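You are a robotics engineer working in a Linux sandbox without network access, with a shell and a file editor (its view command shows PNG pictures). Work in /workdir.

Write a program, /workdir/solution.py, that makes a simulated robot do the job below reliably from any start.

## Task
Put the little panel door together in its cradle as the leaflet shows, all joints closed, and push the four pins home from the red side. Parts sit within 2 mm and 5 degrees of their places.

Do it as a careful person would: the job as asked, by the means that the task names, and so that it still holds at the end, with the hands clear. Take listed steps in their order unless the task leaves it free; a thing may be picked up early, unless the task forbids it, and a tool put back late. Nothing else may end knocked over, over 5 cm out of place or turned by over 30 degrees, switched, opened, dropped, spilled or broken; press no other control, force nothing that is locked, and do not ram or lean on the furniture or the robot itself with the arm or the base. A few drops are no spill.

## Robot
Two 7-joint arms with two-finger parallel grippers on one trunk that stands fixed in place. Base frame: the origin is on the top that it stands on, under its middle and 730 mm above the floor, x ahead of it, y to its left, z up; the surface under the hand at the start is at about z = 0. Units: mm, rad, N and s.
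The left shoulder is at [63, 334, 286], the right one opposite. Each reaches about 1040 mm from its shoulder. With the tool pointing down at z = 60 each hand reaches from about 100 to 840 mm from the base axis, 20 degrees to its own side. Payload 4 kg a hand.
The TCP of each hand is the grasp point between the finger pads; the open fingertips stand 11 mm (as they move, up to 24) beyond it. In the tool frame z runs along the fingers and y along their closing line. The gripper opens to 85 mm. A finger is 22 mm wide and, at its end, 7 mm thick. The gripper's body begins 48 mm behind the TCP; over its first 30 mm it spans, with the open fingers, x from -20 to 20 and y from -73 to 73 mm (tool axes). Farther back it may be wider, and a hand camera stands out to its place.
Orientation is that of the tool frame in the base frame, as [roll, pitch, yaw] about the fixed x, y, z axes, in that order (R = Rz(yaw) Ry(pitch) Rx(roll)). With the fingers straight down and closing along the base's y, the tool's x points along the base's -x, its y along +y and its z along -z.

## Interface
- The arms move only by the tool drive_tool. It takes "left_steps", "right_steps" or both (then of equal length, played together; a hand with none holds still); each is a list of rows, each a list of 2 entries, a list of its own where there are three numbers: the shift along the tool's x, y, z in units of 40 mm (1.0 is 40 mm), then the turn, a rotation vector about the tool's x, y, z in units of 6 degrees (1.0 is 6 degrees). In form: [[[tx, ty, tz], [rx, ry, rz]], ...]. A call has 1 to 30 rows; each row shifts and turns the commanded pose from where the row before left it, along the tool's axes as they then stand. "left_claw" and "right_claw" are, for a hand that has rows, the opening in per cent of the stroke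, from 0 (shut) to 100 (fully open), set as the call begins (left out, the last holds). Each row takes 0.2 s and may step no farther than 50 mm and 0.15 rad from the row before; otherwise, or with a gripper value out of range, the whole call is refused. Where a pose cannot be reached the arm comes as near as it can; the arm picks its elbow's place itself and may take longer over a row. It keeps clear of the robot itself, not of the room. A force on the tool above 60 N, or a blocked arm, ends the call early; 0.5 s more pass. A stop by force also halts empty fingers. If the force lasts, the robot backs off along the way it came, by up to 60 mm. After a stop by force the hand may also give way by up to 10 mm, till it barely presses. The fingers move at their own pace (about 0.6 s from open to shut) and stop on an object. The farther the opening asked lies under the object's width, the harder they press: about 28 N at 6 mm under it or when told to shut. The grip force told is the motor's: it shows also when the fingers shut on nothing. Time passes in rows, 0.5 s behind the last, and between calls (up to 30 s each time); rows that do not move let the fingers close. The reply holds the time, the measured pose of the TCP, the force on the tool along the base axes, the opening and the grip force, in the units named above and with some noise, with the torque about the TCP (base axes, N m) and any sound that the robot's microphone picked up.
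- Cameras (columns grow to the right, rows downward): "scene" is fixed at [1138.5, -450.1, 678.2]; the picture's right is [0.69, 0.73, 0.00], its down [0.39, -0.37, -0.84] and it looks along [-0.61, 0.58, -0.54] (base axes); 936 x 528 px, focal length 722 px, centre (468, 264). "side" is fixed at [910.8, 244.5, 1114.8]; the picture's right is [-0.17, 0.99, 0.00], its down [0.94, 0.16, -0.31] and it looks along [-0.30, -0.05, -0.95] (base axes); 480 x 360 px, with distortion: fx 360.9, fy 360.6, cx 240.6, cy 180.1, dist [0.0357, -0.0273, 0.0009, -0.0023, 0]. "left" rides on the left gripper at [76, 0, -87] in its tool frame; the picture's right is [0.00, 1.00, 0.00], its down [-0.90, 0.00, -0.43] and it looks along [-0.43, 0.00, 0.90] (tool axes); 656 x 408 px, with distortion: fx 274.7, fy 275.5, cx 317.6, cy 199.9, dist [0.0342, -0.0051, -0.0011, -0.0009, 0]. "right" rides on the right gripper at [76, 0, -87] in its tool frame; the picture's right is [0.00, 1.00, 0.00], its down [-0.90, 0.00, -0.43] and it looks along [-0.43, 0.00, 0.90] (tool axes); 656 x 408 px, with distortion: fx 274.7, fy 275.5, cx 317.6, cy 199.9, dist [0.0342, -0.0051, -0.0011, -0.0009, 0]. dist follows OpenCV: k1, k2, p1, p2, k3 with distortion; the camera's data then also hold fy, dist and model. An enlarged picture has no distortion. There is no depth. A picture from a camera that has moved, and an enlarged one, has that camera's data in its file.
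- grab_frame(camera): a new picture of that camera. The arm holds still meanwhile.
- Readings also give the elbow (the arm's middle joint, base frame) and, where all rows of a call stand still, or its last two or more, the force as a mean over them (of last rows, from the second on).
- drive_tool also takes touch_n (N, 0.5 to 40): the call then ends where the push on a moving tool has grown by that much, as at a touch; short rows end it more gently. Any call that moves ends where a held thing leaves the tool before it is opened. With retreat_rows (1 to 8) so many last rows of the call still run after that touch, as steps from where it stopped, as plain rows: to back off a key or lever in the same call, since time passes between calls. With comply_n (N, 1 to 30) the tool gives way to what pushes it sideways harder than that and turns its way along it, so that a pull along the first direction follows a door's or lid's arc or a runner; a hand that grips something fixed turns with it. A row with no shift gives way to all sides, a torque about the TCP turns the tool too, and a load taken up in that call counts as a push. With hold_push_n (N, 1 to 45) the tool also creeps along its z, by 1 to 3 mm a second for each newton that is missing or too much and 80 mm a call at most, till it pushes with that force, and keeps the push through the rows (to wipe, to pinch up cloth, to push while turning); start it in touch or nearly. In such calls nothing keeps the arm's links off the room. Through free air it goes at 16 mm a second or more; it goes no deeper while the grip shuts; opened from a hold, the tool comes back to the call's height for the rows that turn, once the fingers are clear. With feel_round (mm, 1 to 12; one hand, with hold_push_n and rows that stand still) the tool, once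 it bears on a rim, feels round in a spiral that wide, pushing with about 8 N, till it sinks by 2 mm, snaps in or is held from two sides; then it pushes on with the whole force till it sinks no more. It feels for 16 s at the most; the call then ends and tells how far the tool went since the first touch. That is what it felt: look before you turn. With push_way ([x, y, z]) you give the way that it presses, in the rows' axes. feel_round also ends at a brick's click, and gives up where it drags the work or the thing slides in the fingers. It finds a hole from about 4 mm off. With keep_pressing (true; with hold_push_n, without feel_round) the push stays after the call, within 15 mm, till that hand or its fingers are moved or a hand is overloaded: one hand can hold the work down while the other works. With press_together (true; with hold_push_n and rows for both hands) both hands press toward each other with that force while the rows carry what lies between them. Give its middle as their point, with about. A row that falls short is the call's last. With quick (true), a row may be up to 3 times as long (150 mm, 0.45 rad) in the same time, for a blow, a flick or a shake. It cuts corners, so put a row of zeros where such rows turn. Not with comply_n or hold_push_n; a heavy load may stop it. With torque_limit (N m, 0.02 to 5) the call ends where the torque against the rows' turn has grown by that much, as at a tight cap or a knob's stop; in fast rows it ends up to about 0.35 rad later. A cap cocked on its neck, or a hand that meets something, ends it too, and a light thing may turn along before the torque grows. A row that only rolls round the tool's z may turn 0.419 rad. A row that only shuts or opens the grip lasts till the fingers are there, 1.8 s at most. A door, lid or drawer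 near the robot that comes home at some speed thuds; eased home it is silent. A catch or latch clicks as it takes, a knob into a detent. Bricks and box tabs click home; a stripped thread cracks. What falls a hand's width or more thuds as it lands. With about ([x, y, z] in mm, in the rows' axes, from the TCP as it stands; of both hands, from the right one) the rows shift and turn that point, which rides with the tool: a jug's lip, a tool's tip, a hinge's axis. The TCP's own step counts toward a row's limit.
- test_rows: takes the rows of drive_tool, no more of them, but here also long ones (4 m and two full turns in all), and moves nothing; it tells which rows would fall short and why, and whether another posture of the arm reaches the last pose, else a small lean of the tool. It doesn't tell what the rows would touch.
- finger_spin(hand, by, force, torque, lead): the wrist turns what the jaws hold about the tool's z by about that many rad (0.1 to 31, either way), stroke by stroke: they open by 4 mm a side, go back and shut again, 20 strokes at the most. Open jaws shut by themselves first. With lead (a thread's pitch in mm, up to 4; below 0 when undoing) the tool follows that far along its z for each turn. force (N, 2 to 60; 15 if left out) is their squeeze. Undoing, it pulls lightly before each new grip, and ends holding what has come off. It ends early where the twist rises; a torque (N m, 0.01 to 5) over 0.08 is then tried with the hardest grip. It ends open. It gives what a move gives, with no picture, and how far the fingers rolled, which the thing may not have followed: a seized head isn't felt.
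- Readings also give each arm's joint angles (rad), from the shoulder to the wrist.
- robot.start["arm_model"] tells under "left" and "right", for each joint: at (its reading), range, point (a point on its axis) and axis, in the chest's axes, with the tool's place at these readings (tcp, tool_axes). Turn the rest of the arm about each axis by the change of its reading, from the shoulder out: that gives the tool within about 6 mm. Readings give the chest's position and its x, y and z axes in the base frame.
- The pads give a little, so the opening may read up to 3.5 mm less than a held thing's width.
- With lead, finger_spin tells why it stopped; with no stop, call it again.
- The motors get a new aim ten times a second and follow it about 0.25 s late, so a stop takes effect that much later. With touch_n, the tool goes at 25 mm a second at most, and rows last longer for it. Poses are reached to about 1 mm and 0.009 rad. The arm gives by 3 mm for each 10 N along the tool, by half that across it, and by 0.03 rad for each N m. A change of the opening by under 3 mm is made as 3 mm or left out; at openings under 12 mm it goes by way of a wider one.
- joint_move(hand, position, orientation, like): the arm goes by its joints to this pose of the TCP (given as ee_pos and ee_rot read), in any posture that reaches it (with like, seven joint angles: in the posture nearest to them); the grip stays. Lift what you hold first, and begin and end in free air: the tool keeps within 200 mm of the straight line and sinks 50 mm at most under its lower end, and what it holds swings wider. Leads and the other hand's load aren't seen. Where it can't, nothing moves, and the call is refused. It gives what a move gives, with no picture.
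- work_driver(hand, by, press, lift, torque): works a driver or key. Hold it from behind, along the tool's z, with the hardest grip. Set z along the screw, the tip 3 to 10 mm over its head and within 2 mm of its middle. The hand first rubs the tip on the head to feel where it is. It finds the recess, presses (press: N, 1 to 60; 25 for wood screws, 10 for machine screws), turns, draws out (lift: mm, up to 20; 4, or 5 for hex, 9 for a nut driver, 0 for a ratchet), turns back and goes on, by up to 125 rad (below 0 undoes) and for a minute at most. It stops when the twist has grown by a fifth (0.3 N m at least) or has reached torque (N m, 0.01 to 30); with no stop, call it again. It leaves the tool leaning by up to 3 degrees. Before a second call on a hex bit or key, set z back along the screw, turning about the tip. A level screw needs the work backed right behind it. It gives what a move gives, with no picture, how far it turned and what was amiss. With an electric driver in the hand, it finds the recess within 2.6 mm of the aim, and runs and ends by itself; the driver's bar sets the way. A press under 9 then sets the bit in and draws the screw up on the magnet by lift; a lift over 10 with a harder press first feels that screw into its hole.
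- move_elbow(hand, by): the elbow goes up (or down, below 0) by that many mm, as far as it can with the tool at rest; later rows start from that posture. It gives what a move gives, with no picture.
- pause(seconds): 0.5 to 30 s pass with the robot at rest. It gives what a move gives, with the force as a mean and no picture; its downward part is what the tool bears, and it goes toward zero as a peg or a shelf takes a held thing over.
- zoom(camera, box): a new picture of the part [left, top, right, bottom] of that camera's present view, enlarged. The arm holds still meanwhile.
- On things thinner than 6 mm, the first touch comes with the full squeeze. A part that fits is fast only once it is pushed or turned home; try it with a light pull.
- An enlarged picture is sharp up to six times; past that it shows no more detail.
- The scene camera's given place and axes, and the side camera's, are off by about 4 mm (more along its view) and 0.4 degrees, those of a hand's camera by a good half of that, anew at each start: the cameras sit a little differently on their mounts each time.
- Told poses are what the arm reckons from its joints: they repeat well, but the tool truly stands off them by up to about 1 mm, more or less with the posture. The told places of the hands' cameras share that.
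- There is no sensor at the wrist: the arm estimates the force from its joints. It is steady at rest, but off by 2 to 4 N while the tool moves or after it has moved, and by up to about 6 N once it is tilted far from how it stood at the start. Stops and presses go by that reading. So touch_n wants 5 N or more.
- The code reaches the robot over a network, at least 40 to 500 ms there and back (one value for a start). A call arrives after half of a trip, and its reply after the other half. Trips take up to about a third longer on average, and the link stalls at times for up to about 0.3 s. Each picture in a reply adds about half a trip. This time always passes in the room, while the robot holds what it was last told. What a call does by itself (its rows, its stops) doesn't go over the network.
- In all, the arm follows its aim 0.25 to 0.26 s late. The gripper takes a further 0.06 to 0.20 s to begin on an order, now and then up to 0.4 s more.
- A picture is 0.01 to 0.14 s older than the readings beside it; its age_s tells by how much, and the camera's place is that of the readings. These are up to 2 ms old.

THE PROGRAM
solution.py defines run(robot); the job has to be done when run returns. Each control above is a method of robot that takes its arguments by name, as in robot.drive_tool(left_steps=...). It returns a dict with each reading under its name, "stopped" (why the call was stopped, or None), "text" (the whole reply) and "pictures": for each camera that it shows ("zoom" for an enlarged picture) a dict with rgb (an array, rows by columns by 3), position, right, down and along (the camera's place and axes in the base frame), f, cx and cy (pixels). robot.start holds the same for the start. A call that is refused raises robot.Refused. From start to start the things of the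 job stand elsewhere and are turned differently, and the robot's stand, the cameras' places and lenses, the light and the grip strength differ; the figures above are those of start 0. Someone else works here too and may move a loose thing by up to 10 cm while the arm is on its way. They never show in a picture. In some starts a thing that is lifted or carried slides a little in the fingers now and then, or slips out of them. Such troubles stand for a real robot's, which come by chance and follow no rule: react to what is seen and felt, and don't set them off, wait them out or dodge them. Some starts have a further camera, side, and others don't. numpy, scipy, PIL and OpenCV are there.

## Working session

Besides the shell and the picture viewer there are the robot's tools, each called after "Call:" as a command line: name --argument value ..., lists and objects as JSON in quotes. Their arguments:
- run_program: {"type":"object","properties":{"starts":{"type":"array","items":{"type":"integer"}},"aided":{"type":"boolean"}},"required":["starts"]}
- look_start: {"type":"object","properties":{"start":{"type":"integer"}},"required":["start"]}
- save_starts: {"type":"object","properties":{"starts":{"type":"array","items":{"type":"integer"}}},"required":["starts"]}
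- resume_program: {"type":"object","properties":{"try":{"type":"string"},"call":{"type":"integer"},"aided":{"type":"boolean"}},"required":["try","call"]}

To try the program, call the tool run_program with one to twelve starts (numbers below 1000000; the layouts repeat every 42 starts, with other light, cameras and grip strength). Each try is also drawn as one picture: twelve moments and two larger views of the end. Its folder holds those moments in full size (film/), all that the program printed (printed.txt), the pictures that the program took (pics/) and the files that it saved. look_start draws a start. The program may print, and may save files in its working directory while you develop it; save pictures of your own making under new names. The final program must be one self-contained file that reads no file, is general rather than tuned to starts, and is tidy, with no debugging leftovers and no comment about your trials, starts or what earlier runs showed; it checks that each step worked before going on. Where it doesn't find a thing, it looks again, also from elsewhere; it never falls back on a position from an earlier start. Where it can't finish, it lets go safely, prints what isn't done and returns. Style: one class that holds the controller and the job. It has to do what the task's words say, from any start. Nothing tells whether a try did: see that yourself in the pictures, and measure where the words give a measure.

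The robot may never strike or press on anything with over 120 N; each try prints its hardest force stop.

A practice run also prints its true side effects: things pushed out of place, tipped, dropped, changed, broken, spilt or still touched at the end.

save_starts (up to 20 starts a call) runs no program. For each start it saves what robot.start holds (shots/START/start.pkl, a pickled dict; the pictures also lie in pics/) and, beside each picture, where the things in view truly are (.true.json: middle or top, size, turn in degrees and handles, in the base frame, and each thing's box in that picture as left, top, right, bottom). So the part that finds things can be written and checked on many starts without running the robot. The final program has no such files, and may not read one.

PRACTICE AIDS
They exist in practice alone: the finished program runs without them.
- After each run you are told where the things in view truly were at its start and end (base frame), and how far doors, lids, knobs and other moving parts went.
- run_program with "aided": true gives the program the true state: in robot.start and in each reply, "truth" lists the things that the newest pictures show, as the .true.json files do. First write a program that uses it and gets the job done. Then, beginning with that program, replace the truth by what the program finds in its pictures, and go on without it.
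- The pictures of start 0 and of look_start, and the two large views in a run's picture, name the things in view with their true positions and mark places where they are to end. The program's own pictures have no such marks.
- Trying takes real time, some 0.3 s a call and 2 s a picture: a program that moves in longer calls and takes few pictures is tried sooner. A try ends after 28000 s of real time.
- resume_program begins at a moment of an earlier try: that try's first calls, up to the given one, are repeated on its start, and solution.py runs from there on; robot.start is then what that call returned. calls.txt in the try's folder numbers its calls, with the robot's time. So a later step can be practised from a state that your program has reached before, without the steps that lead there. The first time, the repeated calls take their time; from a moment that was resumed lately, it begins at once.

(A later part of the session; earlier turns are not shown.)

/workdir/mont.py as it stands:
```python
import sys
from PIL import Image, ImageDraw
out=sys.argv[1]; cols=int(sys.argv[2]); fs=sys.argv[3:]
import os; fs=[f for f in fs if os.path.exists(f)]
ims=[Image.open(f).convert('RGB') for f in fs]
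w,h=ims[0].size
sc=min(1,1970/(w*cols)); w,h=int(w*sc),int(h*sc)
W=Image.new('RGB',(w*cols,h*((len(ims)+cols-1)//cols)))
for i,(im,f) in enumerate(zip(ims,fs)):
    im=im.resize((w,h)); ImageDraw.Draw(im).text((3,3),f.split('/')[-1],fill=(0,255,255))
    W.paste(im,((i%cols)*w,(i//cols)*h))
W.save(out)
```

```bash
cd /workdir && for d in runs/03[0-4]_start*; do n=$(grep -cE "PRESS .* upper" $d/log.txt); m=$(grep -cE "RETRY .* upper" $d/log.txt); l=$(grep -cE "PRESS .* lower" $d/log.txt); k=$(grep -cE "RETRY .* lower" $d/log.txt); big=$(grep -E "PRESS" $d/log.txt | awk '{printf "%s%s:%s ", substr($3,1,1),substr($4,1,1),$7}'); [ $((n+m+l+k)) -gt 0 ] && echo "$(basename $d) upP $n upR $m loP $l loR $k | $big"; done; ls -d runs/03[0-4]_start* | wc -l; grep -n "PIN_\b\|PIN_END =\|PIN_NECK\b.*=\|PIN_HEAD" dev/b_shapes.py
```

```text
030_start11 upP 0 upR 0 loP 1 loR 0 | sl:1.19 
030_start17 upP 1 upR 0 loP 0 loR 0 | su:0.89 
030_start18 upP 4 upR 0 loP 0 loR 0 | fu:11.65 fu:8.33 fu:5.52 fu:1.15 
030_start19 upP 2 upR 0 loP 0 loR 0 | fu:5.50 fu:1.40 
030_start20 upP 2 upR 0 loP 0 loR 0 | fu:1.50 su:1.46 
030_start21 upP 5 upR 0 loP 0 loR 0 | su:2.84 fu:8.40 fu:7.26 fu:5.28 fu:2.11 
030_start23 upP 1 upR 0 loP 0 loR 0 | fu:1.40 
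030_start24 upP 2 upR 1 loP 1 loR 0 | sl:3.08 su:4.15 su:1.25 
031_start1 upP 1 upR 1 loP 0 loR 0 | fu:1.20 
031_start25 upP 5 upR 0 loP 0 loR 0 | su:10.01 su:8.42 su:7.28 su:6.12 su:3.93 
031_start26 upP 0 upR 0 loP 1 loR 0 | fl:0.88 
031_start45 upP 0 upR 0 loP 1 loR 0 | fl:3.73 
031_start46 upP 0 upR 0 loP 0 loR 9 | 
031_start48 upP 1 upR 0 loP 0 loR 0 | su:1.92 
032_start43 upP 1 upR 0 loP 0 loR 0 | su:3.39 
032_start44 upP 3 upR 0 loP 0 loR 0 | su:10.08 su:7.46 su:6.30 
032_start47 upP 1 upR 0 loP 0 loR 0 | su:1.34 
032_start53 upP 2 upR 0 loP 0 loR 0 | fu:3.92 su:0.95 
032_start54 upP 0 upR 0 loP 1 loR 0 | sl:0.80 
032_start55 upP 2 upR 0 loP 0 loR 0 | fu:7.74 fu:2.08 
032_start56 upP 1 upR 0 loP 0 loR 0 | fu:0.86 
033_start66 upP 5 upR 0 loP 0 loR 0 | fu:11.23 fu:9.51 fu:7.82 fu:6.50 fu:3.48 
034_start50 upP 0 upR 0 loP 1 loR 0 | sl:0.85 
034_start52 upP 0 upR 0 loP 1 loR 0 | sl:7.48 
034_start57 upP 8 upR 2 loP 0 loR 0 | su:14.93 su:12.88 su:16.21 su:12.21 su:9.72 su:8.53 su:6.65 su:3.60 
034_start59 upP 1 upR 0 loP 0 loR 0 | fu:3.00 
034_start60 upP 1 upR 0 loP 0 loR 0 | su:1.07 
034_start62 upP 4 upR 0 loP 0 loR 6 | fu:6.93 fu:3.85 fu:0.75 su:0.89 
034_start63 upP 1 upR 0 loP 0 loR 0 | su:3.11 
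034_start64 upP 0 upR 0 loP 1 loR 0 | fl:0.82 
034_start67 upP 3 upR 0 loP 0 loR 0 | su:3.81 fu:6.57 fu:4.75 
58
201:PIN_END, PIN_NECK, PIN_HEAD = 26.0, -2.0, 12 * Z
```

```bash
cd /workdir && cat dev/b_shapes.py
```

```text
# ---------------------------------------------------------------- boxes and clearance
# A box is a 4 x 4 pose whose last row holds its half sizes.

def span(v):
    return (-v, v) if np.isscalar(v) else v


def box(x, y, z):
    ends = np.array([span(x), span(y), span(z)], float)
    B = pose(p=ends.mean(1))
    B[3, :3] = np.abs(ends[:, 1] - ends[:, 0]) / 2
    return B


def bar(a, b, across, half_x, half_y):
    """A box from a to b, its y axis toward across."""
    a, b = np.asarray(a, float), np.asarray(b, float)
    B = pose(frame(b - a, across), (a + b) / 2)
    B[..., 3, 0], B[..., 3, 1], B[..., 3, 2] = half_x, half_y, np.linalg.norm(b - a, axis=-1) / 2
    return B


def placed(T, boxes):
    rigid = boxes.copy()
    rigid[..., 3, :3] = 0
    moved = T[..., None, :, :] @ rigid
    moved[..., 3, :3] = boxes[..., 3, :3]
    return moved


def grown(boxes, margin):
    boxes = np.array(boxes)
    boxes[..., 3, :3] += margin
    return boxes


def separation(A, B):
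    """The widest gap along a separating axis for pairs of boxes, below 0 where they overlap."""
    a, b = A[:, 3, :3], B[:, 3, :3]
    R = np.swapaxes(A[:, :3, :3], 1, 2) @ B[:, :3, :3]
    t = np.einsum("nij,ni->nj", A[:, :3, :3], B[:, :3, 3] - A[:, :3, 3])
    S = np.abs(R)
    gap = np.maximum((np.abs(t) - a - np.einsum("nij,nj->ni", S, b)).max(1),
                     (np.abs(np.einsum("nij,ni->nj", R, t)) - b - np.einsum("nij,ni->nj", S, a)).max(1))
    u, v = [1, 2, 0], [2, 0, 1]
    length = np.sqrt(np.maximum(1 - R ** 2, 0))
    cross = (np.abs(t[:, v, None] * R[:, u] - t[:, u, None] * R[:, v]) - a[:, u, None] * S[:, v]
             - a[:, v, None] * S[:, u] - b[:, None, u] * S[:, :, v] - b[:, None, v] * S[:, :, u])
    return np.maximum(gap, np.where(length > 0.05, cross / np.maximum(length, 0.05), -1e9).max((1, 2)))


def clearance(moving, fixed, cap=25.0):
    """For each set of boxes in moving (..., n, 4, 4), its least gap to the fixed boxes, at most cap."""
    flat = moving.reshape(-1, 4, 4)
    gaps = np.full(len(flat), float(cap))
    middles, size = flat[:, :3, 3].copy(), np.linalg.norm(flat[:, 3, :3], axis=1)
    if len(flat):
        low, high = (middles - size[:, None]).min(0), (middles + size[:, None]).max(0)
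        fixed = fixed[separation(fixed, np.broadcast_to(box(*zip(low, high)), fixed.shape)) < cap]
    for B in fixed:
        outside = np.maximum(np.abs((middles - B[:3, 3]) @ B[:3, :3]) - B[3, :3], 0)
        near = np.nonzero(np.einsum("nc,nc->n", outside, outside) < (size + np.maximum(gaps, 0.01)) ** 2)[0]
        if len(near):
            gaps[near] = np.minimum(gaps[near], separation(flat[near], np.broadcast_to(B, (len(near), 4, 4))))
    return gaps.reshape(moving.shape[:-2]).min(-1)


# ---------------------------------------------------------------- the robot's body

def fingertip(opening):
    """How far the fingertips stand beyond the TCP."""
    return np.sqrt(57 ** 2 - (opening / 2 - 6) ** 2) - 33


def finger_boxes(opening):
    w, tip = opening / 2, fingertip(opening)
    boxes = []
    for s in (-1, 1):
        knee = (0, s * (56 + 0.22 * w), -65 - 0.54 * w)
        boxes += [box(11, (s * w, s * (w + 7)), (tip - 38, tip)),
                  box(8, (s * (w + 7), s * (w + 13.5)), (tip - 40, tip - 7)),
                  box(15, (s * (w + 1.5), s * (w + 34)), (tip - 58, tip - 38)),
                  bar((0, s * (w + 7.5), tip - 48), (0, s * 13, -86), Y, 19.5, 6),
                  bar((0, s * (w + 27), tip - 48), knee, Y, 15, 8),
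                  bar((0, s * 30, -88), np.array(knee) + (0, s * 6, -4), Y, 15, 9)]
    return np.array(boxes)


HAND_BODY = grown([box(15, 42, (-104, -49)), box(36, 36, (-146, -102)), box((-57, -30), 18, (-121, -83)),
                   box((64, 100), 17, (-118, -83)), box((36, 70), 8, (-129, -104)),
                   box((36, 80), 42, (-166, -140)), box(41, 41, (-355, -146))], 3)
NO_BOXES = np.zeros((0, 4, 4))
ROOM = np.array([box(3000, 3000, (-200, 0)), box(75, 75, (0, 140)), box((-150, 35), 45, (140, 900)),
                 box((5, 115), (275, 385), (0, 350)), box((5, 115), (-385, -275), (0, 350))])


def wall(start, way, distance, height=2000):
    """A box over all that lies farther than distance from start, that way."""
    return bar(start + distance * way, start + (distance + 500) * way, Z, 2000, height)


def hand_boxes(opening):
    return np.concatenate([finger_boxes(opening), HAND_BODY])


def link_boxes(arm, q):
    """Boxes round the forearm and the outer half of the upper arm."""
    _, points, axes = forward(arm, q)
    ends = points[..., 2:4, :], points[..., [3, 5], :]
    way = unit(ends[1] - ends[0])
    return bar(ends[0] - 45 * way, ends[1] + 45 * way, axes[..., 3:4, :], 54, 54)


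# ---------------------------------------------------------------- the things of the job

def block(x, y, z):
    return np.array(list(product(span(x), span(y), span(z))), float)


def mirrored(points, axis):
    return [points, points * (1 - 2 * axis)]


def circle(centre, radius, normal, corners=10):
    u = np.roll(normal, 1)
    angle = np.arange(corners)[:, None] * 2 * np.pi / corners
    return np.array(centre) + radius * (np.cos(angle) * u + np.sin(angle) * np.cross(normal, u))


def patch(x, y, z):
    return block(x, y, (z, z))[[0, 2, 6, 4]]


def planes_of(pieces):
    """The face planes of convex pieces, padded to one length."""
    planes = [np.unique(np.round(ConvexHull(points).equations, 6) + 0.0, axis=0) for points in pieces]
    most = max(map(len, planes))
    return np.array([np.r_[p, np.tile([0, 0, 0, -1.0], (most - len(p), 1))] for p in planes])


def inside(planes, points):
    return ((planes[..., :3] @ points.T + planes[..., 3:]).max(1) < 1e-4).any(0)


def edges_of(points, planes):
    on = np.abs(points @ planes[:, :3].T + planes[:, 3]) < 1e-3
    for i, j in zip(*np.nonzero(np.triu(on.T.astype(int) @ on, 1) > 1)):
        ends = points[on[:, i] & on[:, j]]
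        along = ends @ np.cross(planes[i, :3], planes[j, :3])
        if np.ptp(along) > 1e-3:
            yield ends[along.argmin()], ends[along.argmax()], planes[i, :3], planes[j, :3]


def face_spots(pieces, planes, count):
    """Points spread evenly over the outer faces, as rows of place, normal and the piece's number."""
    rng = np.random.default_rng(0)
    hulls = [ConvexHull(points) for points in pieces]
    corners = np.concatenate([hull.points[hull.simplices] for hull in hulls])
    tags = np.concatenate([np.c_[hull.equations[:, :3], np.full(len(hull.simplices), i)]
                           for i, hull in enumerate(hulls)])
    area = np.linalg.norm(np.cross(corners[:, 1] - corners[:, 0], corners[:, 2] - corners[:, 0]), axis=1)
    chosen = rng.choice(len(area), 5 * count, p=area / area.sum())
    points = np.einsum("nk,nkc->nc", rng.dirichlet((1.5, 1.5, 1.5), len(chosen)), corners[chosen])
    free = ~np.any([inside(planes, points + reach * tags[chosen, :3]) for reach in (0.5, 7)], axis=0)
    return np.c_[points, tags[chosen]][free][:count]


def shape(pieces, colours, boxes, marks=(), same=(), step=7.0, smooth=False):
    """A thing's model: convex pieces with their colours, outlines marked on them, and coarse boxes.

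    same lists the turns, in half turns, that leave the thing as it was.
    """
    planes = planes_of(pieces)
    edges = [edge for points, own in zip(pieces, planes) for edge in edges_of(points, own)]
    edges += [(a, b, normal, normal) for line, normal in marks for a, b in zip(line, np.roll(line, 1, 0))]
    samples = []
    for a, b, n1, n2 in edges:
        length = np.linalg.norm(b - a)
        count = max(1, round(length / np.clip(length / 5, step / 2, step)))
        points = a + (np.arange(count)[:, None] + 0.5) / count * (b - a)
        filled = np.ones(count)
        if n1 is not n2:
            u, v = 0.1 * np.linalg.pinv(np.array([n1, n2])).T
            filled = np.sum([inside(planes, points + s * u + t * v) for s, t in product((-1, 1), repeat=2)], 0)
        samples += [np.r_[p, unit(b - a), n1, n2, length / count, f == 1] for p, f in zip(points, filled) if f % 2]
    samples, spots = np.array(samples), face_spots(pieces, planes, 150)
    colours = np.array(colours + colours[-1:] * (len(pieces) - len(colours)))
    corners = np.concatenate(pieces)
    return Record(planes=planes, points=samples[:, :3], along=samples[:, 3:6], span=samples[:, 12],
                  normals=samples[:, 6:12].reshape(-1, 2, 3), convex=samples[:, 13] > 0, smooth=smooth,
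                  spots=spots[:, :3], spot_normals=spots[:, 3:6], spot_colours=colours[spots[:, 6].astype(int)],
                  boxes=np.array(boxes), radius=np.linalg.norm(corners, axis=1).max(), corners=corners,
                  same=[pose()] + [pose(turn(np.pi * axis)) for axis in same])


OAK, BEECH, GREY, RED, WALNUT, PAPER, PLAIN = range(7)
BASE_TOP, BOARD_TOP = 40.0, 9.0
MORTISE_PITCH, RAIL_BODY, RAIL_END = 117.0, 59.0, 83.0
PIN_END, PIN_NECK, PIN_HEAD = 26.0, -2.0, 12 * Z


def cradle_shape():
    def fence(sign, top):
        return np.r_[block(85, (sign * 9.35, sign * 23.35), (40, top - 3)),
                     block(85, (sign * 12.3, sign * 23.35), (top, top))]
    stop = np.r_[block((135.6, 149.7), 20, (40, 51)), block((138.6, 149.7), 20, (54, 54))]
    return shape([block(150, 70, (0, 40)), fence(1, 64), fence(-1, 54), *mirrored(stop, X)], [BEECH],
                 [box(150, 70, (0, 40)), box(85, (9.4, 23.4), (40, 64)), box(85, (-23.4, -9.4), (40, 54)),
                  box((135.6, 150), 20, (40, 54)), box((-150, -135.6), 20, (40, 54))],
                 marks=[(patch(130, (-65, -45), 40), Z)], step=10)


def stile_shape():
    pieces = [block(135, 9, (-18, -10)), *mirrored(block(135, (3.05, 9), (-10, 18)), Y),
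              *mirrored(block((127, 135), 3.05, (-10, 18)), X), *mirrored(block((10.1, 107), 3.05, (-10, 10.3)), X)]
    holes = [(circle((x * MORTISE_PITCH, 9 * y, 6), 4.1, y * Y), y * Y) for x, y in product((-1, 1), repeat=2)]
    return shape(pieces, [OAK], [box(135, 9, 18)], marks=holes, same=[Z], step=9)


def rail_shape(end):
    tenon = np.r_[block(9.85, 2.8, (RAIL_BODY, RAIL_END - 3)), block(7.5, 1.8, (RAIL_END, RAIL_END))]
    pieces = [*mirrored(block(18, (3.05, 9), RAIL_BODY), Y), block((-18 if end else -10, 10), 3.05, RAIL_BODY),
              *mirrored(tenon, Z)]
    holes = [(circle((0, 2.8 * y, 71 * z), 4.4, y * Y), y * Y) for y, z in product((-1, 1), repeat=2)]
    return shape(pieces, [OAK], [box(18, 9, RAIL_BODY), box(9.9, 2.8, RAIL_END)], marks=holes if end else (),
                 same=[X] if end else [X, Y, Z], step=7)


def panel_shape():
    pieces = [np.r_[block(47.5, 2.6, 62.5), block(45.6, 1.3, 66.5)],
              np.r_[block(36.5, 2.6, 55.5), block(24.6, 6.9, 43.6)]]
    return shape(pieces, [WALNUT], [box(47.5, 2.6, 66.5), box(31, 7, 50)], same=[X, Y, Z], step=8)


def pin_shape():
    def lathe(*profile):
        return np.concatenate([circle((0, 0, z), r, Z, 20) for z, r in profile])
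    head = lathe((PIN_NECK, 7.1), (PIN_NECK + 0.5, 7.55), (PIN_END - 1.2, 7.55), (PIN_END, 6.5))
    shaft = lathe((-PIN_END, 1.9), (-19.5, 3.8), (PIN_NECK, 3.8))
    return shape([head, shaft], [RED, PLAIN], [box(7, 7, (PIN_NECK, PIN_END)), box(3.5, 3.5, (-PIN_END, PIN_NECK))],
                 same=[k / 12 * Z for k in range(1, 24)], step=4, smooth=True)


PANEL_STANDS, PANEL_IN_STAND = ((40, -5, 0), (-40, -100, 0)), pose(p=78.5 * Z)


def rail_board_shape():
    pieces = [block(125, 155, (0, 9)), block(110, (81, 109), (9, 35))]
    boxes = [box(125, 155, (0, 9)), box(110, (81, 109), (9, 35))]
    for at in PANEL_STANDS:
        pieces += [p + at for p in [block(55, 14, (9, 21)), *mirrored(block((40, 55), 14, (21, 49)), X)]]
        boxes += list(placed(pose(p=at), np.array([box(55, 14, (9, 21)), box((40, 55), 14, (21, 49)),
                                                   box((-55, -40), 14, (21, 49))])))
    slots = [(patch((x - 10.3, x + 10.3), (91.7, 98.3), 35), Z) for x in (-80, 0, 80)]
    return shape(pieces, [GREY, BEECH], boxes, marks=slots, step=12)


def stile_board_shape():
    holes = [(circle((-75, y, 35), 3.8, Z, 8), Z) for y in (-105, -35, 35, 105)]
    return shape([block(125, 155, (0, 9)), block((-88, -62), 125, (9, 35))], [GREY, BEECH],
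                 [box(125, 155, (0, 9)), box((-88, -62), 125, (9, 35))], marks=holes, step=12)


def leaflet_shape():
    foot, top = np.array((0, -96, 1)), np.array((0, 55, 263))
    sheet = pose(frame(np.cross(X, top - foot), top - foot), foot)
    cells = [(apply(sheet, patch((x, x + 102), (y, y + 133), 0.5)), sheet[:3, 2])
             for x, y in ((-204, 6), (0, 6), (-102, 139), (102, 139), (102, 6))]
    return shape([apply(sheet, block(210, (0, 302), 0.5))], [PAPER],
                 [bar(foot, top, Y, 210, 3), box(210, 96, (0, 2)), box(140, (20, 96), (0, 200))], marks=cells, step=16)


SHAPES = {"cradle": cradle_shape(), "stile": stile_shape(), "end rail": rail_shape(True),
          "centre rail": rail_shape(False), "panel": panel_shape(), "pin": pin_shape(),
          "rail board": rail_board_shape(), "stile board": stile_board_shape(), "leaflet": leaflet_shape()}


def thing(kind, T):
    return Record(kind=kind, shape=SHAPES[kind], T=T, out=None)


def family(kind):
    return kind.split()[-1]


def boxes_of(things):
    return np.concatenate([placed(t.T, t.shape.boxes) for t in things] + [NO_BOXES])
```

```bash
cd /workdir && awk '$1>=478 && $1<=620' runs/034_start62/log.txt | cut -c1-200 | head -150; ls runs/034_start62 | grep -E "^(s|o)_(49|50|51)"
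```

```text
481     advance True 1.11 [-1.7 1.7 1.5] 37.70
482 closed [-0.8 -0.1 0.3][-0.0 -0.0 0.3] 14.80 [-1.8 1.8 1.0]
488   door [-2.9 -1.4 0.3][0.0 -0.1 -0.0] (0.56 398.21) False
488   scene [3.5 0.7 0.5][-0.0 0.0 -0.0] 0.83 315.13
488   part [0.7 -1.0 0.8][0.1 -2.1 -1.8] ((0.88 30.18) (0.00 0.00))
488   room 2.14
489     advance True 0.66 [-0.6 0.9 -1.2] 14.80
491   door [1.0 -0.8 1.4][-0.0 -0.0 0.1] (0.51 387.64) False
491   scene [-0.6 0.2 -0.9][0.0 0.0 -0.1] 0.82 354.14
491   part [-0.3 0.0 -0.2][0.0 -0.1 0.1] ((0.89 31.32) (0.00 0.00))
495     advance False 8.27 [-0.5 1.4 -1.0] 14.80
497   depth 1.63 nominal 1.67 0.65 st[-1,0,57]/0 st[-1,1,211]/180 pi[116,-12,63]/92 pi[-119,-35,69]/89 ra[116,0,134
500   depth 1.45 nominal 1.53 0.65 st[-1,0,57]/0 st[-1,1,211]/180 pi[116,-12,63]/92 pi[-118,-34,69]/90 ra[116,-1,13
500 RETRY first lower pin
503     advance True 0.78 [-0.4 2.4 -1.1] 14.80
505   door [0.4 0.1 0.3][0.1 -0.1 -0.1] (0.51 390.02) False
505   scene [-1.1 1.5 -1.5][-0.0 -0.0 -0.1] 0.82 366.56
505   part [-0.1 0.2 0.1][0.0 -0.0 0.0] ((0.85 31.67) (0.00 0.00))
509     advance False 7.06 [-1.1 1.7 -1.5] 14.80
511   depth 1.93 nominal 2.74 0.63 st[-1,0,57]/0 st[-1,0,211]/180 pi[116,-13,63]/92 pi[-118,-35,69]/89 ra[116,-2,13
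514   depth 1.44 nominal 2.16 0.64 st[-1,0,57]/0 st[-1,0,211]/180 pi[116,-13,63]/92 pi[-118,-35,68]/89 ra[116,-2,13
514 RETRY first lower pin
517     advance True 0.79 [-1.1 1.2 -2.8] 14.80
519   door [-0.8 -0.2 -0.4][-0.0 -0.0 -0.4] (0.52 391.72) False
519   scene [-0.3 0.1 0.2][0.0 0.0 0.0] 0.82 372.63
519   part [0.1 0.0 -0.6][0.0 -0.1 -0.1] ((0.87 31.36) (0.00 0.00))
523     advance False 7.77 [-0.7 1.8 -2.0] 14.80
525   depth 1.86 nominal 2.18 0.65 st[-1,0,57]/0 st[-1,0,211]/180 pi[116,-12,63]/92 pi[-119,-34,70]/90 ra[116,0,134
528   depth 1.86 nominal 2.13 0.64 st[-1,0,57]/0 st[-1,0,211]/180 pi[116,-12,63]/92 pi[-118,-34,70]/89 ra[116,0,134
528 RETRY first lower pin
531     advance True 0.49 [-0.8 2.3 -2.1] 14.80
533   door [-0.2 0.1 0.3][-0.0 -0.0 -0.1] (0.52 390.06) False
533   scene [-0.1 -0.0 -0.3][0.0 0.0 -0.0] 0.84 366.80
533   part [-0.2 0.1 0.5][0.0 -0.1 -0.1] ((0.85 31.68) (0.00 0.00))
537     advance False 7.62 [-1.9 1.4 -1.9] 14.80
539   depth 1.74 nominal 2.34 0.65 st[0,0,57]/0 st[0,0,211]/180 pi[117,-13,63]/92 pi[-118,-34,68]/89 ra[116,-1,134]
542   depth 1.92 nominal 2.59 0.64 st[0,0,57]/0 st[0,0,211]/180 pi[117,-13,63]/92 pi[-117,-34,68]/90 ra[116,-1,134]
542 RETRY first lower pin
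545     advance True 0.78 [-0.5 2.2 -1.1] 14.80
547   door [-0.7 -0.4 0.0][-0.0 -0.0 -0.3] (0.53 386.89) False
547   scene [0.0 0.2 -0.1][0.0 0.0 -0.0] 0.84 371.50
547   part [0.1 -0.1 -0.1][0.0 -0.2 -0.2] ((0.86 33.01) (0.00 0.00))
551     advance False 7.79 [-0.6 1.6 -1.3] 14.80
553   depth 1.55 nominal 1.98 0.65 st[0,0,57]/0 st[0,0,211]/180 pi[117,-12,63]/92 pi[-118,-35,71]/89 ra[116,0,134]/
556   depth 1.61 nominal 2.02 0.65 st[0,0,57]/0 st[0,0,211]/180 pi[117,-12,63]/92 pi[-118,-35,71]/89 ra[116,0,134]/
556 RETRY first lower pin
559     advance True 0.86 [-0.1 0.8 -1.8] 14.80
561   door [-0.2 0.1 -0.3][-0.0 -0.0 -0.1] (0.52 388.37) False
561   scene [0.0 -0.2 0.3][0.0 0.0 -0.0] 0.83 374.60
561   part [0.2 0.2 -0.1][0.0 -0.2 -0.2] ((0.88 31.52) (0.00 0.00))
565     advance False 8.33 [0.6 1.0 -1.9] 14.80
567   depth 1.39 nominal 1.50 0.66 st[0,0,57]/0 st[0,0,211]/180 pi[117,-12,63]/92 pi[-118,-35,67]/89 ra[116,0,134]/
570   depth 1.30 nominal 1.41 0.65 st[0,0,57]/0 st[0,0,211]/180 pi[117,-12,63]/92 pi[-118,-35,66]/90 ra[116,0,134]/
570 RETRY first lower pin
573 FAILED pin
573 CHECKPOINT first lower pin 955.20
573 PLAN first lower pin ((right None [0.0 0.0 3.3] 15 [-0.3 0.7 -0.7] [0.2 0.3 -0.9]) (right first lower pin [1.0 1.4 3.8] 15 [0.2 0.2 -1.0] [-0.3 0.5 -0.8])) 0.80 955.20
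578   board [0.0 0.0 0.0][0.0 0.0 0.0] (0.68 49.45)
578   scene [-0.2 -0.1 3.5][0.0 -0.1 0.2] 0.88 109.58
578   part [-0.9 -1.2 -0.3][-2.2 1.6 -0.1] ((0.80 32.56) (0.89 23.32))
583     advance True 0.59 [-1.8 0.3 -0.2] 14.80
584     advance False 4.49 [-1.2 0.4 0.5] 14.80
589 hover pin [-1.4 0.3 -0.3][-0.4 0.3 -0.0] 0.78 84.81 0.65
591     advance True 0.59 [-0.2 -1.0 0.7] 37.70
592 hover pin [-0.2 -0.1 -0.4][0.1 -0.0 -0.1] 0.76 83.59 0.65
596     advance True 0.90 [-1.1 -0.9 -0.2] 37.70
597 closed [0.5 0.3 -0.6][0.2 -0.3 0.1] 14.80 [-1.2 -1.1 -0.2]
600 STOPPED joint_move stopped (right hand): the held thing left the tool; the commanded pose is now the measured one
600 FAILED pin
600 SLIPPED pin [229.1 -158.2 79.2] 0.00
601 TRUTH-OFF drawbore pin [225.0 -51.0 8.0] -74.00 90 128.80
602 search right [229.1 -158.2 0.0] Counter({'pin': 1})
609 POSTURE right 0.11 [1.3 0.1 0.0 2.1 0.2 1.3 2.3] [1.2 0.1 -0.1 2.1 0.2 1.3 2.3] time: 1025.8 left_ee_pos: [400.1, 590.0, 419.5] left_ee_rot: [3.141, 0.004, 0.002] left_ft_force: [-2.2, 0.3, 0.4] l
614   board [0.0 0.0 0.0][0.0 0.0 0.0] (0.62 472.82)
614 found pin [225.5 -50.5 8.6] 0.79 82.69 0.72
614 CHECKPOINT first lower pin 1033.50
614 PLAN first lower pin ((right first lower pin [0.0 3.0 5.3] 15 [-0.0 -0.2 -1.0] [-0.3 0.5 -0.8])) 0.80 1033.50
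617 hover pin [0.7 -0.2 -0.2][-1.9 0.7 -0.2] 0.88 82.89 0.65
619     advance True 0.28 [0.5 0.5 0.7] 24.10
620 hover pin [0.0 0.3 -0.2][-1.0 0.4 -0.1] 0.87 86.13 0.65
o_491_far.jpg
o_491_own.jpg
o_505_far.jpg
o_505_own.jpg
o_519_far.jpg
o_519_own.jpg
s_500_first_lower_pin.jpg
s_514_first_lower_pin.jpg
```

```bash
cd /workdir && ls runs/034_start62 | grep -E "_(48|49)"; python3 mont.py /tmp/m.jpg 2 runs/034_start62/o_488_own.jpg runs/034_start62/o_491_own.jpg runs/034_start62/o_491_far.jpg runs/034_start62/s_500_first_lower_pin.jpg; awk '$1>=470 && $1<=482' runs/034_start62/log.txt | cut -c1-200
```

```text
depth_497.pkl
o_488_far.jpg
o_488_own.jpg
o_491_far.jpg
o_491_own.jpg
sight_488.pkl
sight_491.pkl
474 hover pin [-0.6 -0.4 -0.9][-0.2 0.7 0.0] 0.82 84.41 0.76
476     advance True 1.27 [-0.7 1.2 0.8] 37.70
477 hover pin [-1.0 -0.4 -0.6][-0.3 0.5 -0.0] 0.86 80.29 0.76
481     advance True 1.11 [-1.7 1.7 1.5] 37.70
482 closed [-0.8 -0.1 0.3][-0.0 -0.0 0.3] 14.80 [-1.8 1.8 1.0]
```

View /tmp/m.jpg

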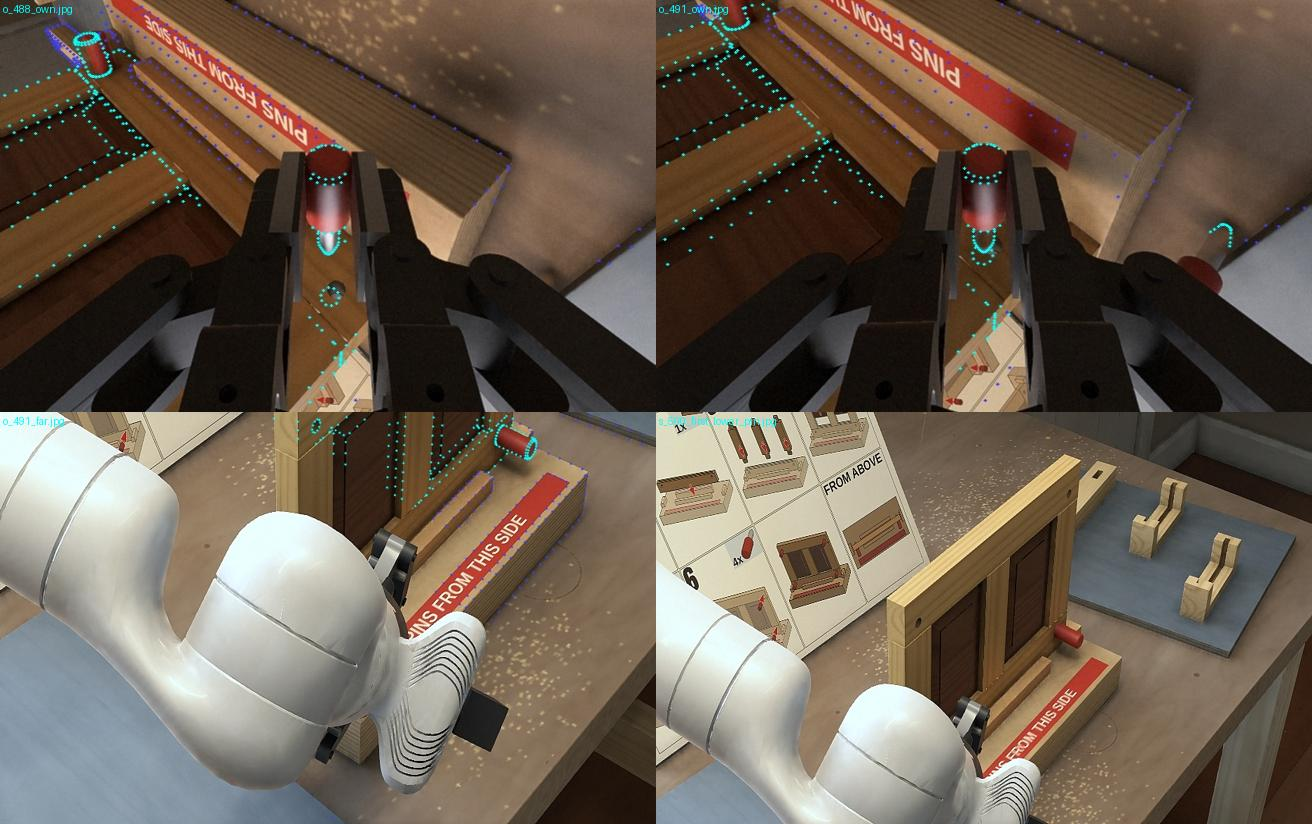

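```bash
cd /workdir && cat dev/c_vision.py; ls runs/034_start62/ck_*
```

```text
# ---------------------------------------------------------------- pictures

DOUBTFUL = 0.45    # with a smaller share of its outline on edges in the pictures, a thing is not there
TABLE_TONES = 0, 0.46, 0.01


def camera_pose(picture):
    axes = np.array([picture["right"], picture["down"], picture["along"]]).T
    return pose(Rotation.from_matrix(axes).as_matrix(), picture["position"])


def tones_of(rgb):
    """Brightness, warmth and yellowness, on a log scale so that shade changes only the first."""
    return np.log(rgb + np.float32(10)) @ np.float32([[0.35, 1, -1], [0.5, 0, 2], [0.15, -1, -1]])


def cast_of(picture):
    """The colour cast of a picture that shows mostly the wooden table."""
    return (np.median(tones_of(picture["rgb"][::4, ::4]), (0, 1)) - TABLE_TONES) * (0, 1, 1)


def view_of(picture, mount_fix, cast, fingers):
    told = camera_pose(picture)
    return Record(rgb=picture["rgb"], told=told, T=told @ mount_fix, cast=np.float32(cast), fingers=grown(fingers, 2),
                  f=picture["f"], centre=np.array([picture["cx"], picture["cy"]]) - 0.5, cache={})


def cached(work):
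    """Keeps what is worked out from a view's pixels with that view."""
    def once(view, *args):
        if (work, args) not in view.cache:
            view.cache[work, args] = work(view, *args)
        return view.cache[work, args]
    return once


def project(view, points):
    p = apply(inverse(view.T), points)
    depth = np.maximum(p[..., 2], 1.0)
    return view.f * p[..., :2] / depth[..., None] + view.centre, depth


def rays(view, uv):
    return unit(np.concatenate([(uv - view.centre) / view.f, np.ones_like(uv[..., :1])], -1)) @ view.T[:3, :3].T


def in_frame(view, uv, margin=4):
    height, width = view.rgb.shape[:2]
    u, v = uv[..., 0], uv[..., 1]
    return (u > margin) & (v > margin) & (u < width - 1 - margin) & (v < height - 1 - margin)


def pixels(view, uv):
    """Row and column of the pixels nearest to uv."""
    height, width = view.rgb.shape[:2]
    return np.clip(uv[..., 1] + 0.5, 0, height - 1).astype(int), np.clip(uv[..., 0] + 0.5, 0, width - 1).astype(int)


@cached
def tones(view, blur):
    return tones_of(cv2.GaussianBlur(view.rgb.astype(np.float32), (0, 0), blur)) - view.cast


def box_planes(boxes):
    normals = np.swapaxes(boxes[:, :3, :3], 1, 2)
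    normals = np.concatenate([normals, -normals], 1)
    offsets = -np.einsum("bkc,bc->bk", normals, boxes[:, :3, 3]) - np.tile(boxes[:, 3, :3], 2)
    return np.concatenate([normals, offsets[..., None]], -1)


def blocked(points, eye, planes):
    """Which points have one of the convex pieces between them and the eye."""
    start = planes[..., :3] @ points.T + planes[..., 3:] + 0.05
    rate = (planes[..., :3] @ eye + planes[..., 3] + 0.05)[..., None] - start
    t = -start / np.where(np.abs(rate) < 1e-9, 1e-9, rate)
    enter, leave = np.where(rate < -1e-9, t, 0).max(1), np.where(rate < -1e-9, 1, t).min(1)
    return (np.minimum(leave, 1) > np.maximum(enter, 0) + 5e-4).any(0)


def in_sight(view, part, local, screens, wanted):
    """The numbers of those wanted points of the part that the view shows."""
    eye, world = view.T[:3, 3], apply(part.T, local)
    keep = np.nonzero(wanted & in_frame(view, project(view, world)[0]))[0]
    keep = keep[~blocked(local[keep], apply(inverse(part.T), eye), part.shape.planes)]
    return keep[~blocked(world[keep], eye, box_planes(np.concatenate([view.fingers, grown(screens, -0.8)])))]


def outline(view, part, screens):
    """The points on the part's edges that the view shows, and how its moves shift them across the edges."""
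    form, C = part.shape, view.T
    facing = np.einsum("nkc,nc->nk", form.normals, apply(inverse(part.T), C[:3, 3]) - form.points) > 0
    wanted = facing.any(1)
    if form.smooth:
        wanted &= (facing[:, 0] != facing[:, 1]) | (np.prod(form.normals, axis=1).sum(1) < 0.85)
    keep = in_sight(view, part, form.points, screens, wanted)
    points, along = apply(part.T, form.points[keep]), form.along[keep] @ part.T[:3, :3].T
    uv, depth = project(view, points)
    run = (project(view, points + 0.1 * along)[0] - uv) * 10 * form.span[keep, None]
    across, length = unit(run)[:, ::-1] * (-1, 1), np.linalg.norm(run, axis=1)
    shift = np.c_[across * view.f, -(across * (uv - view.centre)).sum(1)] / depth[:, None] @ C[:3, :3].T
    return Record(view=view, index=keep, points=points, uv=uv, run=run, across=across, scale=view.f / depth,
                  weight=np.minimum(length / 8, 1.5), shift=shift)


def contrast(line, reach):
    """How strong an edge the picture has at each offset across the outline, up to reach mm off."""
    width = max(reach * np.median(line.scale), 2.5)
    step = max(0.5, width / 20)
    offsets = step * np.arange(-np.ceil(width / step) - 3, np.ceil(width / step) + 4)
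    image = tones(line.view, 0.6 * 2 ** max(0, round(np.log2(step * 1.3))))
    grid = (line.uv[:, None, None] + line.across[:, None, None] * offsets[:, None, None]
            + line.run[:, None, None] * np.linspace(-0.4, 0.4, 5)[:, None]).astype(np.float32)
    profile = cv2.remap(image, grid.reshape(len(grid), -1, 2), None, cv2.INTER_LINEAR, borderMode=cv2.BORDER_REPLICATE)
    profile = profile.reshape(len(grid), -1, 5, 3).mean(2)
    return offsets[2:-2], np.linalg.norm((profile[:, 4:] - profile[:, :-4]) * (1, 0.7, 0.7), axis=-1), width


def peaks_of(strength):
    peak = np.zeros(strength.shape)
    peak[:, 1:-1] = (strength[:, 1:-1] > strength[:, :-2]) & (strength[:, 1:-1] >= strength[:, 2:])
    return peak * strength ** 2 / (strength ** 2 + 0.09 ** 2)


def nearest_edges(line, reach):
    """For each point of the outline the offset of the picture's edge in pixels, and how sure that edge is."""
    offsets, strength, width = contrast(line, reach)
    peaks = peaks_of(strength)
    best = np.clip((peaks * np.exp(-2 * (offsets / width) ** 2)).argmax(1), 1, len(offsets) - 2)
    each = np.arange(len(best))
    before, at, after = (strength[each, best + k] for k in (-1, 0, 1))
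    fine = np.clip(0.5 * (before - after) / np.minimum(before - 2 * at + after, -1e-6), -0.5, 0.5)
    return offsets[best] + fine * (offsets[1] - offsets[0]), peaks[each, best], width


def outlines(views, parts, screens):
    """The outlines of parts that move as one, about the middle of the first."""
    lines = [outline(view, part, np.concatenate([screens, boxes_of([p for p in parts if p is not part])]))
             for view, part in product(views, parts)]
    for line in lines:
        line.J = np.c_[line.shift, np.cross(line.points - parts[0].T[:3, 3], line.shift)]
    return [line for line in lines if len(line.uv) > 2]


def nudge(parts, step):
    middle = pose(p=parts[0].T[:3, 3])
    change = nudged(middle, step) @ inverse(middle)
    for part in parts:
        part.T = change @ part.T


def nudged(T, step):
    return pose(turn(step[3:]) @ T[:3, :3], T[:3, 3] + step[:3])


def step_to(A, B):
    return np.r_[B[:3, 3] - A[:3, 3], turn_of(B[:3, :3] @ A[:3, :3].T)]


def freedom(shift, angle, axes=np.eye(3)):
    """How far a pose may be off, in mm and degrees along the axes: the root of its covariance."""
    return np.kron(np.eye(2), axes) * np.r_[np.ones(3) * shift, np.ones(3) * angle * DEG]


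def snap(parts, views, screens, free):
    """Searches the poses that free allows for the one whose outline lies best on the pictures' edges."""
    lines = outlines(views, parts, screens)
    if not lines:
        return
    tables = []
    for line in lines:
        spread = np.linalg.norm(line.J @ free, axis=1) / line.scale
        offsets, strength, _ = contrast(line, 2.5 * np.percentile(spread, 80) + 1)
        tables.append((line, offsets, peaks_of(strength).astype(np.float32)))
    rng, kept = np.random.default_rng(0), np.zeros((1, 6))
    for spread, count in ((1.0, 1500), (0.45, 500), (0.2, 400), (0.1, 300)):
        tried = np.r_[kept, kept[rng.integers(len(kept), size=count)] + spread * rng.normal(size=(count, 6))]
        score = -0.3 * (tried ** 2).sum(1)
        for line, offsets, peaks in tables:
            blur = 0.8 + 3 * spread
            table = np.minimum(cv2.GaussianBlur(peaks, (25, 1), blur) * blur * 2.5, 1)
            table -= table.mean(1, keepdims=True)
            table[:, [0, -1]] = 0
            at = (tried @ (line.J @ free).T - offsets[0]) / (offsets[1] - offsets[0]) + 0.5
            score += table[np.arange(len(table)), np.clip(at, 0, len(offsets) - 1).astype(int)] @ line.weight
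        kept = tried[np.argsort(-score)[:max(4, int(24 * spread))]]
    nudge(parts, free @ kept[0])


def fit(parts, views, screens, free, reaches=(2.5, 1.6, 1.0, 0.7), search=True):
    """Moves the parts as one, as far as free lets them, till their edges lie on those in the pictures.

    Returns the covariance of the pose.
    """
    start, prior = parts[0].T, np.linalg.inv(free @ free.T)
    if search:
        snap(parts, views, screens, free)
    for reach in reaches:
        H, g = prior.copy(), prior @ step_to(parts[0].T, start)
        for line in outlines(views, parts, screens):
            offset, sure, width = nearest_edges(line, reach)
            weight = line.weight * sure / (1 + (3 * offset / width) ** 2) / (1 + (0.25 * line.scale) ** 2)
            H += line.J.T @ (line.J * weight[:, None])
            g += line.J.T @ (weight * offset)
        nudge(parts, np.linalg.solve(H, g))
    return np.linalg.inv(H)


def calibrate(part, views, screens):
    """Fits a standing thing together with the camera's error on its mount, and returns that error."""
    H = np.diag(np.r_[freedom((5, 5, 0.3), (0.1, 0.1, 3)).diagonal(), freedom(2.5, 0.2).diagonal()] ** -2)
    g = np.zeros(12)
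    for view in views:
        seen = thing(part.kind, part.T)
        view.T, R = view.told, view.told[:3, :3]
        fit([seen], [view], screens, freedom((4, 4, 3), (0.3, 0.3, 0.8)))
        spread = fit([seen], [view], screens, freedom(10, 3), search=False) + freedom(0.2, 0.03) ** 2
        lever = np.cross(R.T, (seen.T - view.T)[:3, 3]).T
        J = np.c_[np.eye(6), -np.block([[R, lever], [0 * R, R]])]
        H += J.T @ np.linalg.solve(spread, J)
        g += J.T @ np.linalg.solve(spread, step_to(part.T, seen.T))
    step = np.linalg.solve(H, g)
    part.T = nudged(part.T, step[:6])
    return nudged(pose(), step[6:])


def edge_support(parts, views, screens, within=0.8, grace=0.1):
    """The share of the parts' outline that lies on edges in the pictures, and how much outline shows.

    Long edges would also fit a part that has moved along them, so the share is at most grace above that of the others.
    """
    found, total = np.zeros((2, 2))
    for line in outlines(views, parts, screens):
        offset, sure, _ = nearest_edges(line, within)
        lengthwise = parts[0].T[:3, np.ptp(parts[0].shape.corners, axis=0).argmax()]
        weights = np.array([line.weight, line.weight * np.minimum((2.5 * line.shift @ lengthwise / line.scale) ** 2, 1)])
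        found += weights @ (sure * np.exp(-0.5 * (offset / np.maximum(within * line.scale, 0.9)) ** 2))
        total += weights.sum(1)
    share = found[0] / max(total[0], 1e-6)
    return min(share, (found[1] + 3 * share) / (total[1] + 3) + grace), total[0]


def refit(parts, views, screens, freedoms, enough=0.68):
    """Fits the parts with ever more freedom till the pictures bear them out; returns how far they do."""
    best, seen = 0.0, parts
    for free in freedoms:
        tried = [thing(part.kind, part.T) for part in parts]
        fit(tried, views, screens, free)
        share = edge_support(tried, views, screens)[0]
        if share > best + 0.04:
            best, seen = share, tried
        if best > enough:
            break
    for part, other in zip(parts, seen if best > DOUBTFUL else parts):
        part.T = other.T
    return best
runs/034_start62/ck_105.pkl
runs/034_start62/ck_139.pkl
runs/034_start62/ck_177.pkl
runs/034_start62/ck_241.pkl
runs/034_start62/ck_311.pkl
runs/034_start62/ck_345.pkl
runs/034_start62/ck_374.pkl
runs/034_start62/ck_410.pkl
runs/034_start62/ck_446.pkl
runs/034_start62/ck_573.pkl
runs/034_start62/ck_614.pkl
runs/034_start62/ck_651.pkl
runs/034_start62/ck_72.pkl
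runs/034_start62/ck_729.pkl
runs/034_start62/ck_804.pkl
```

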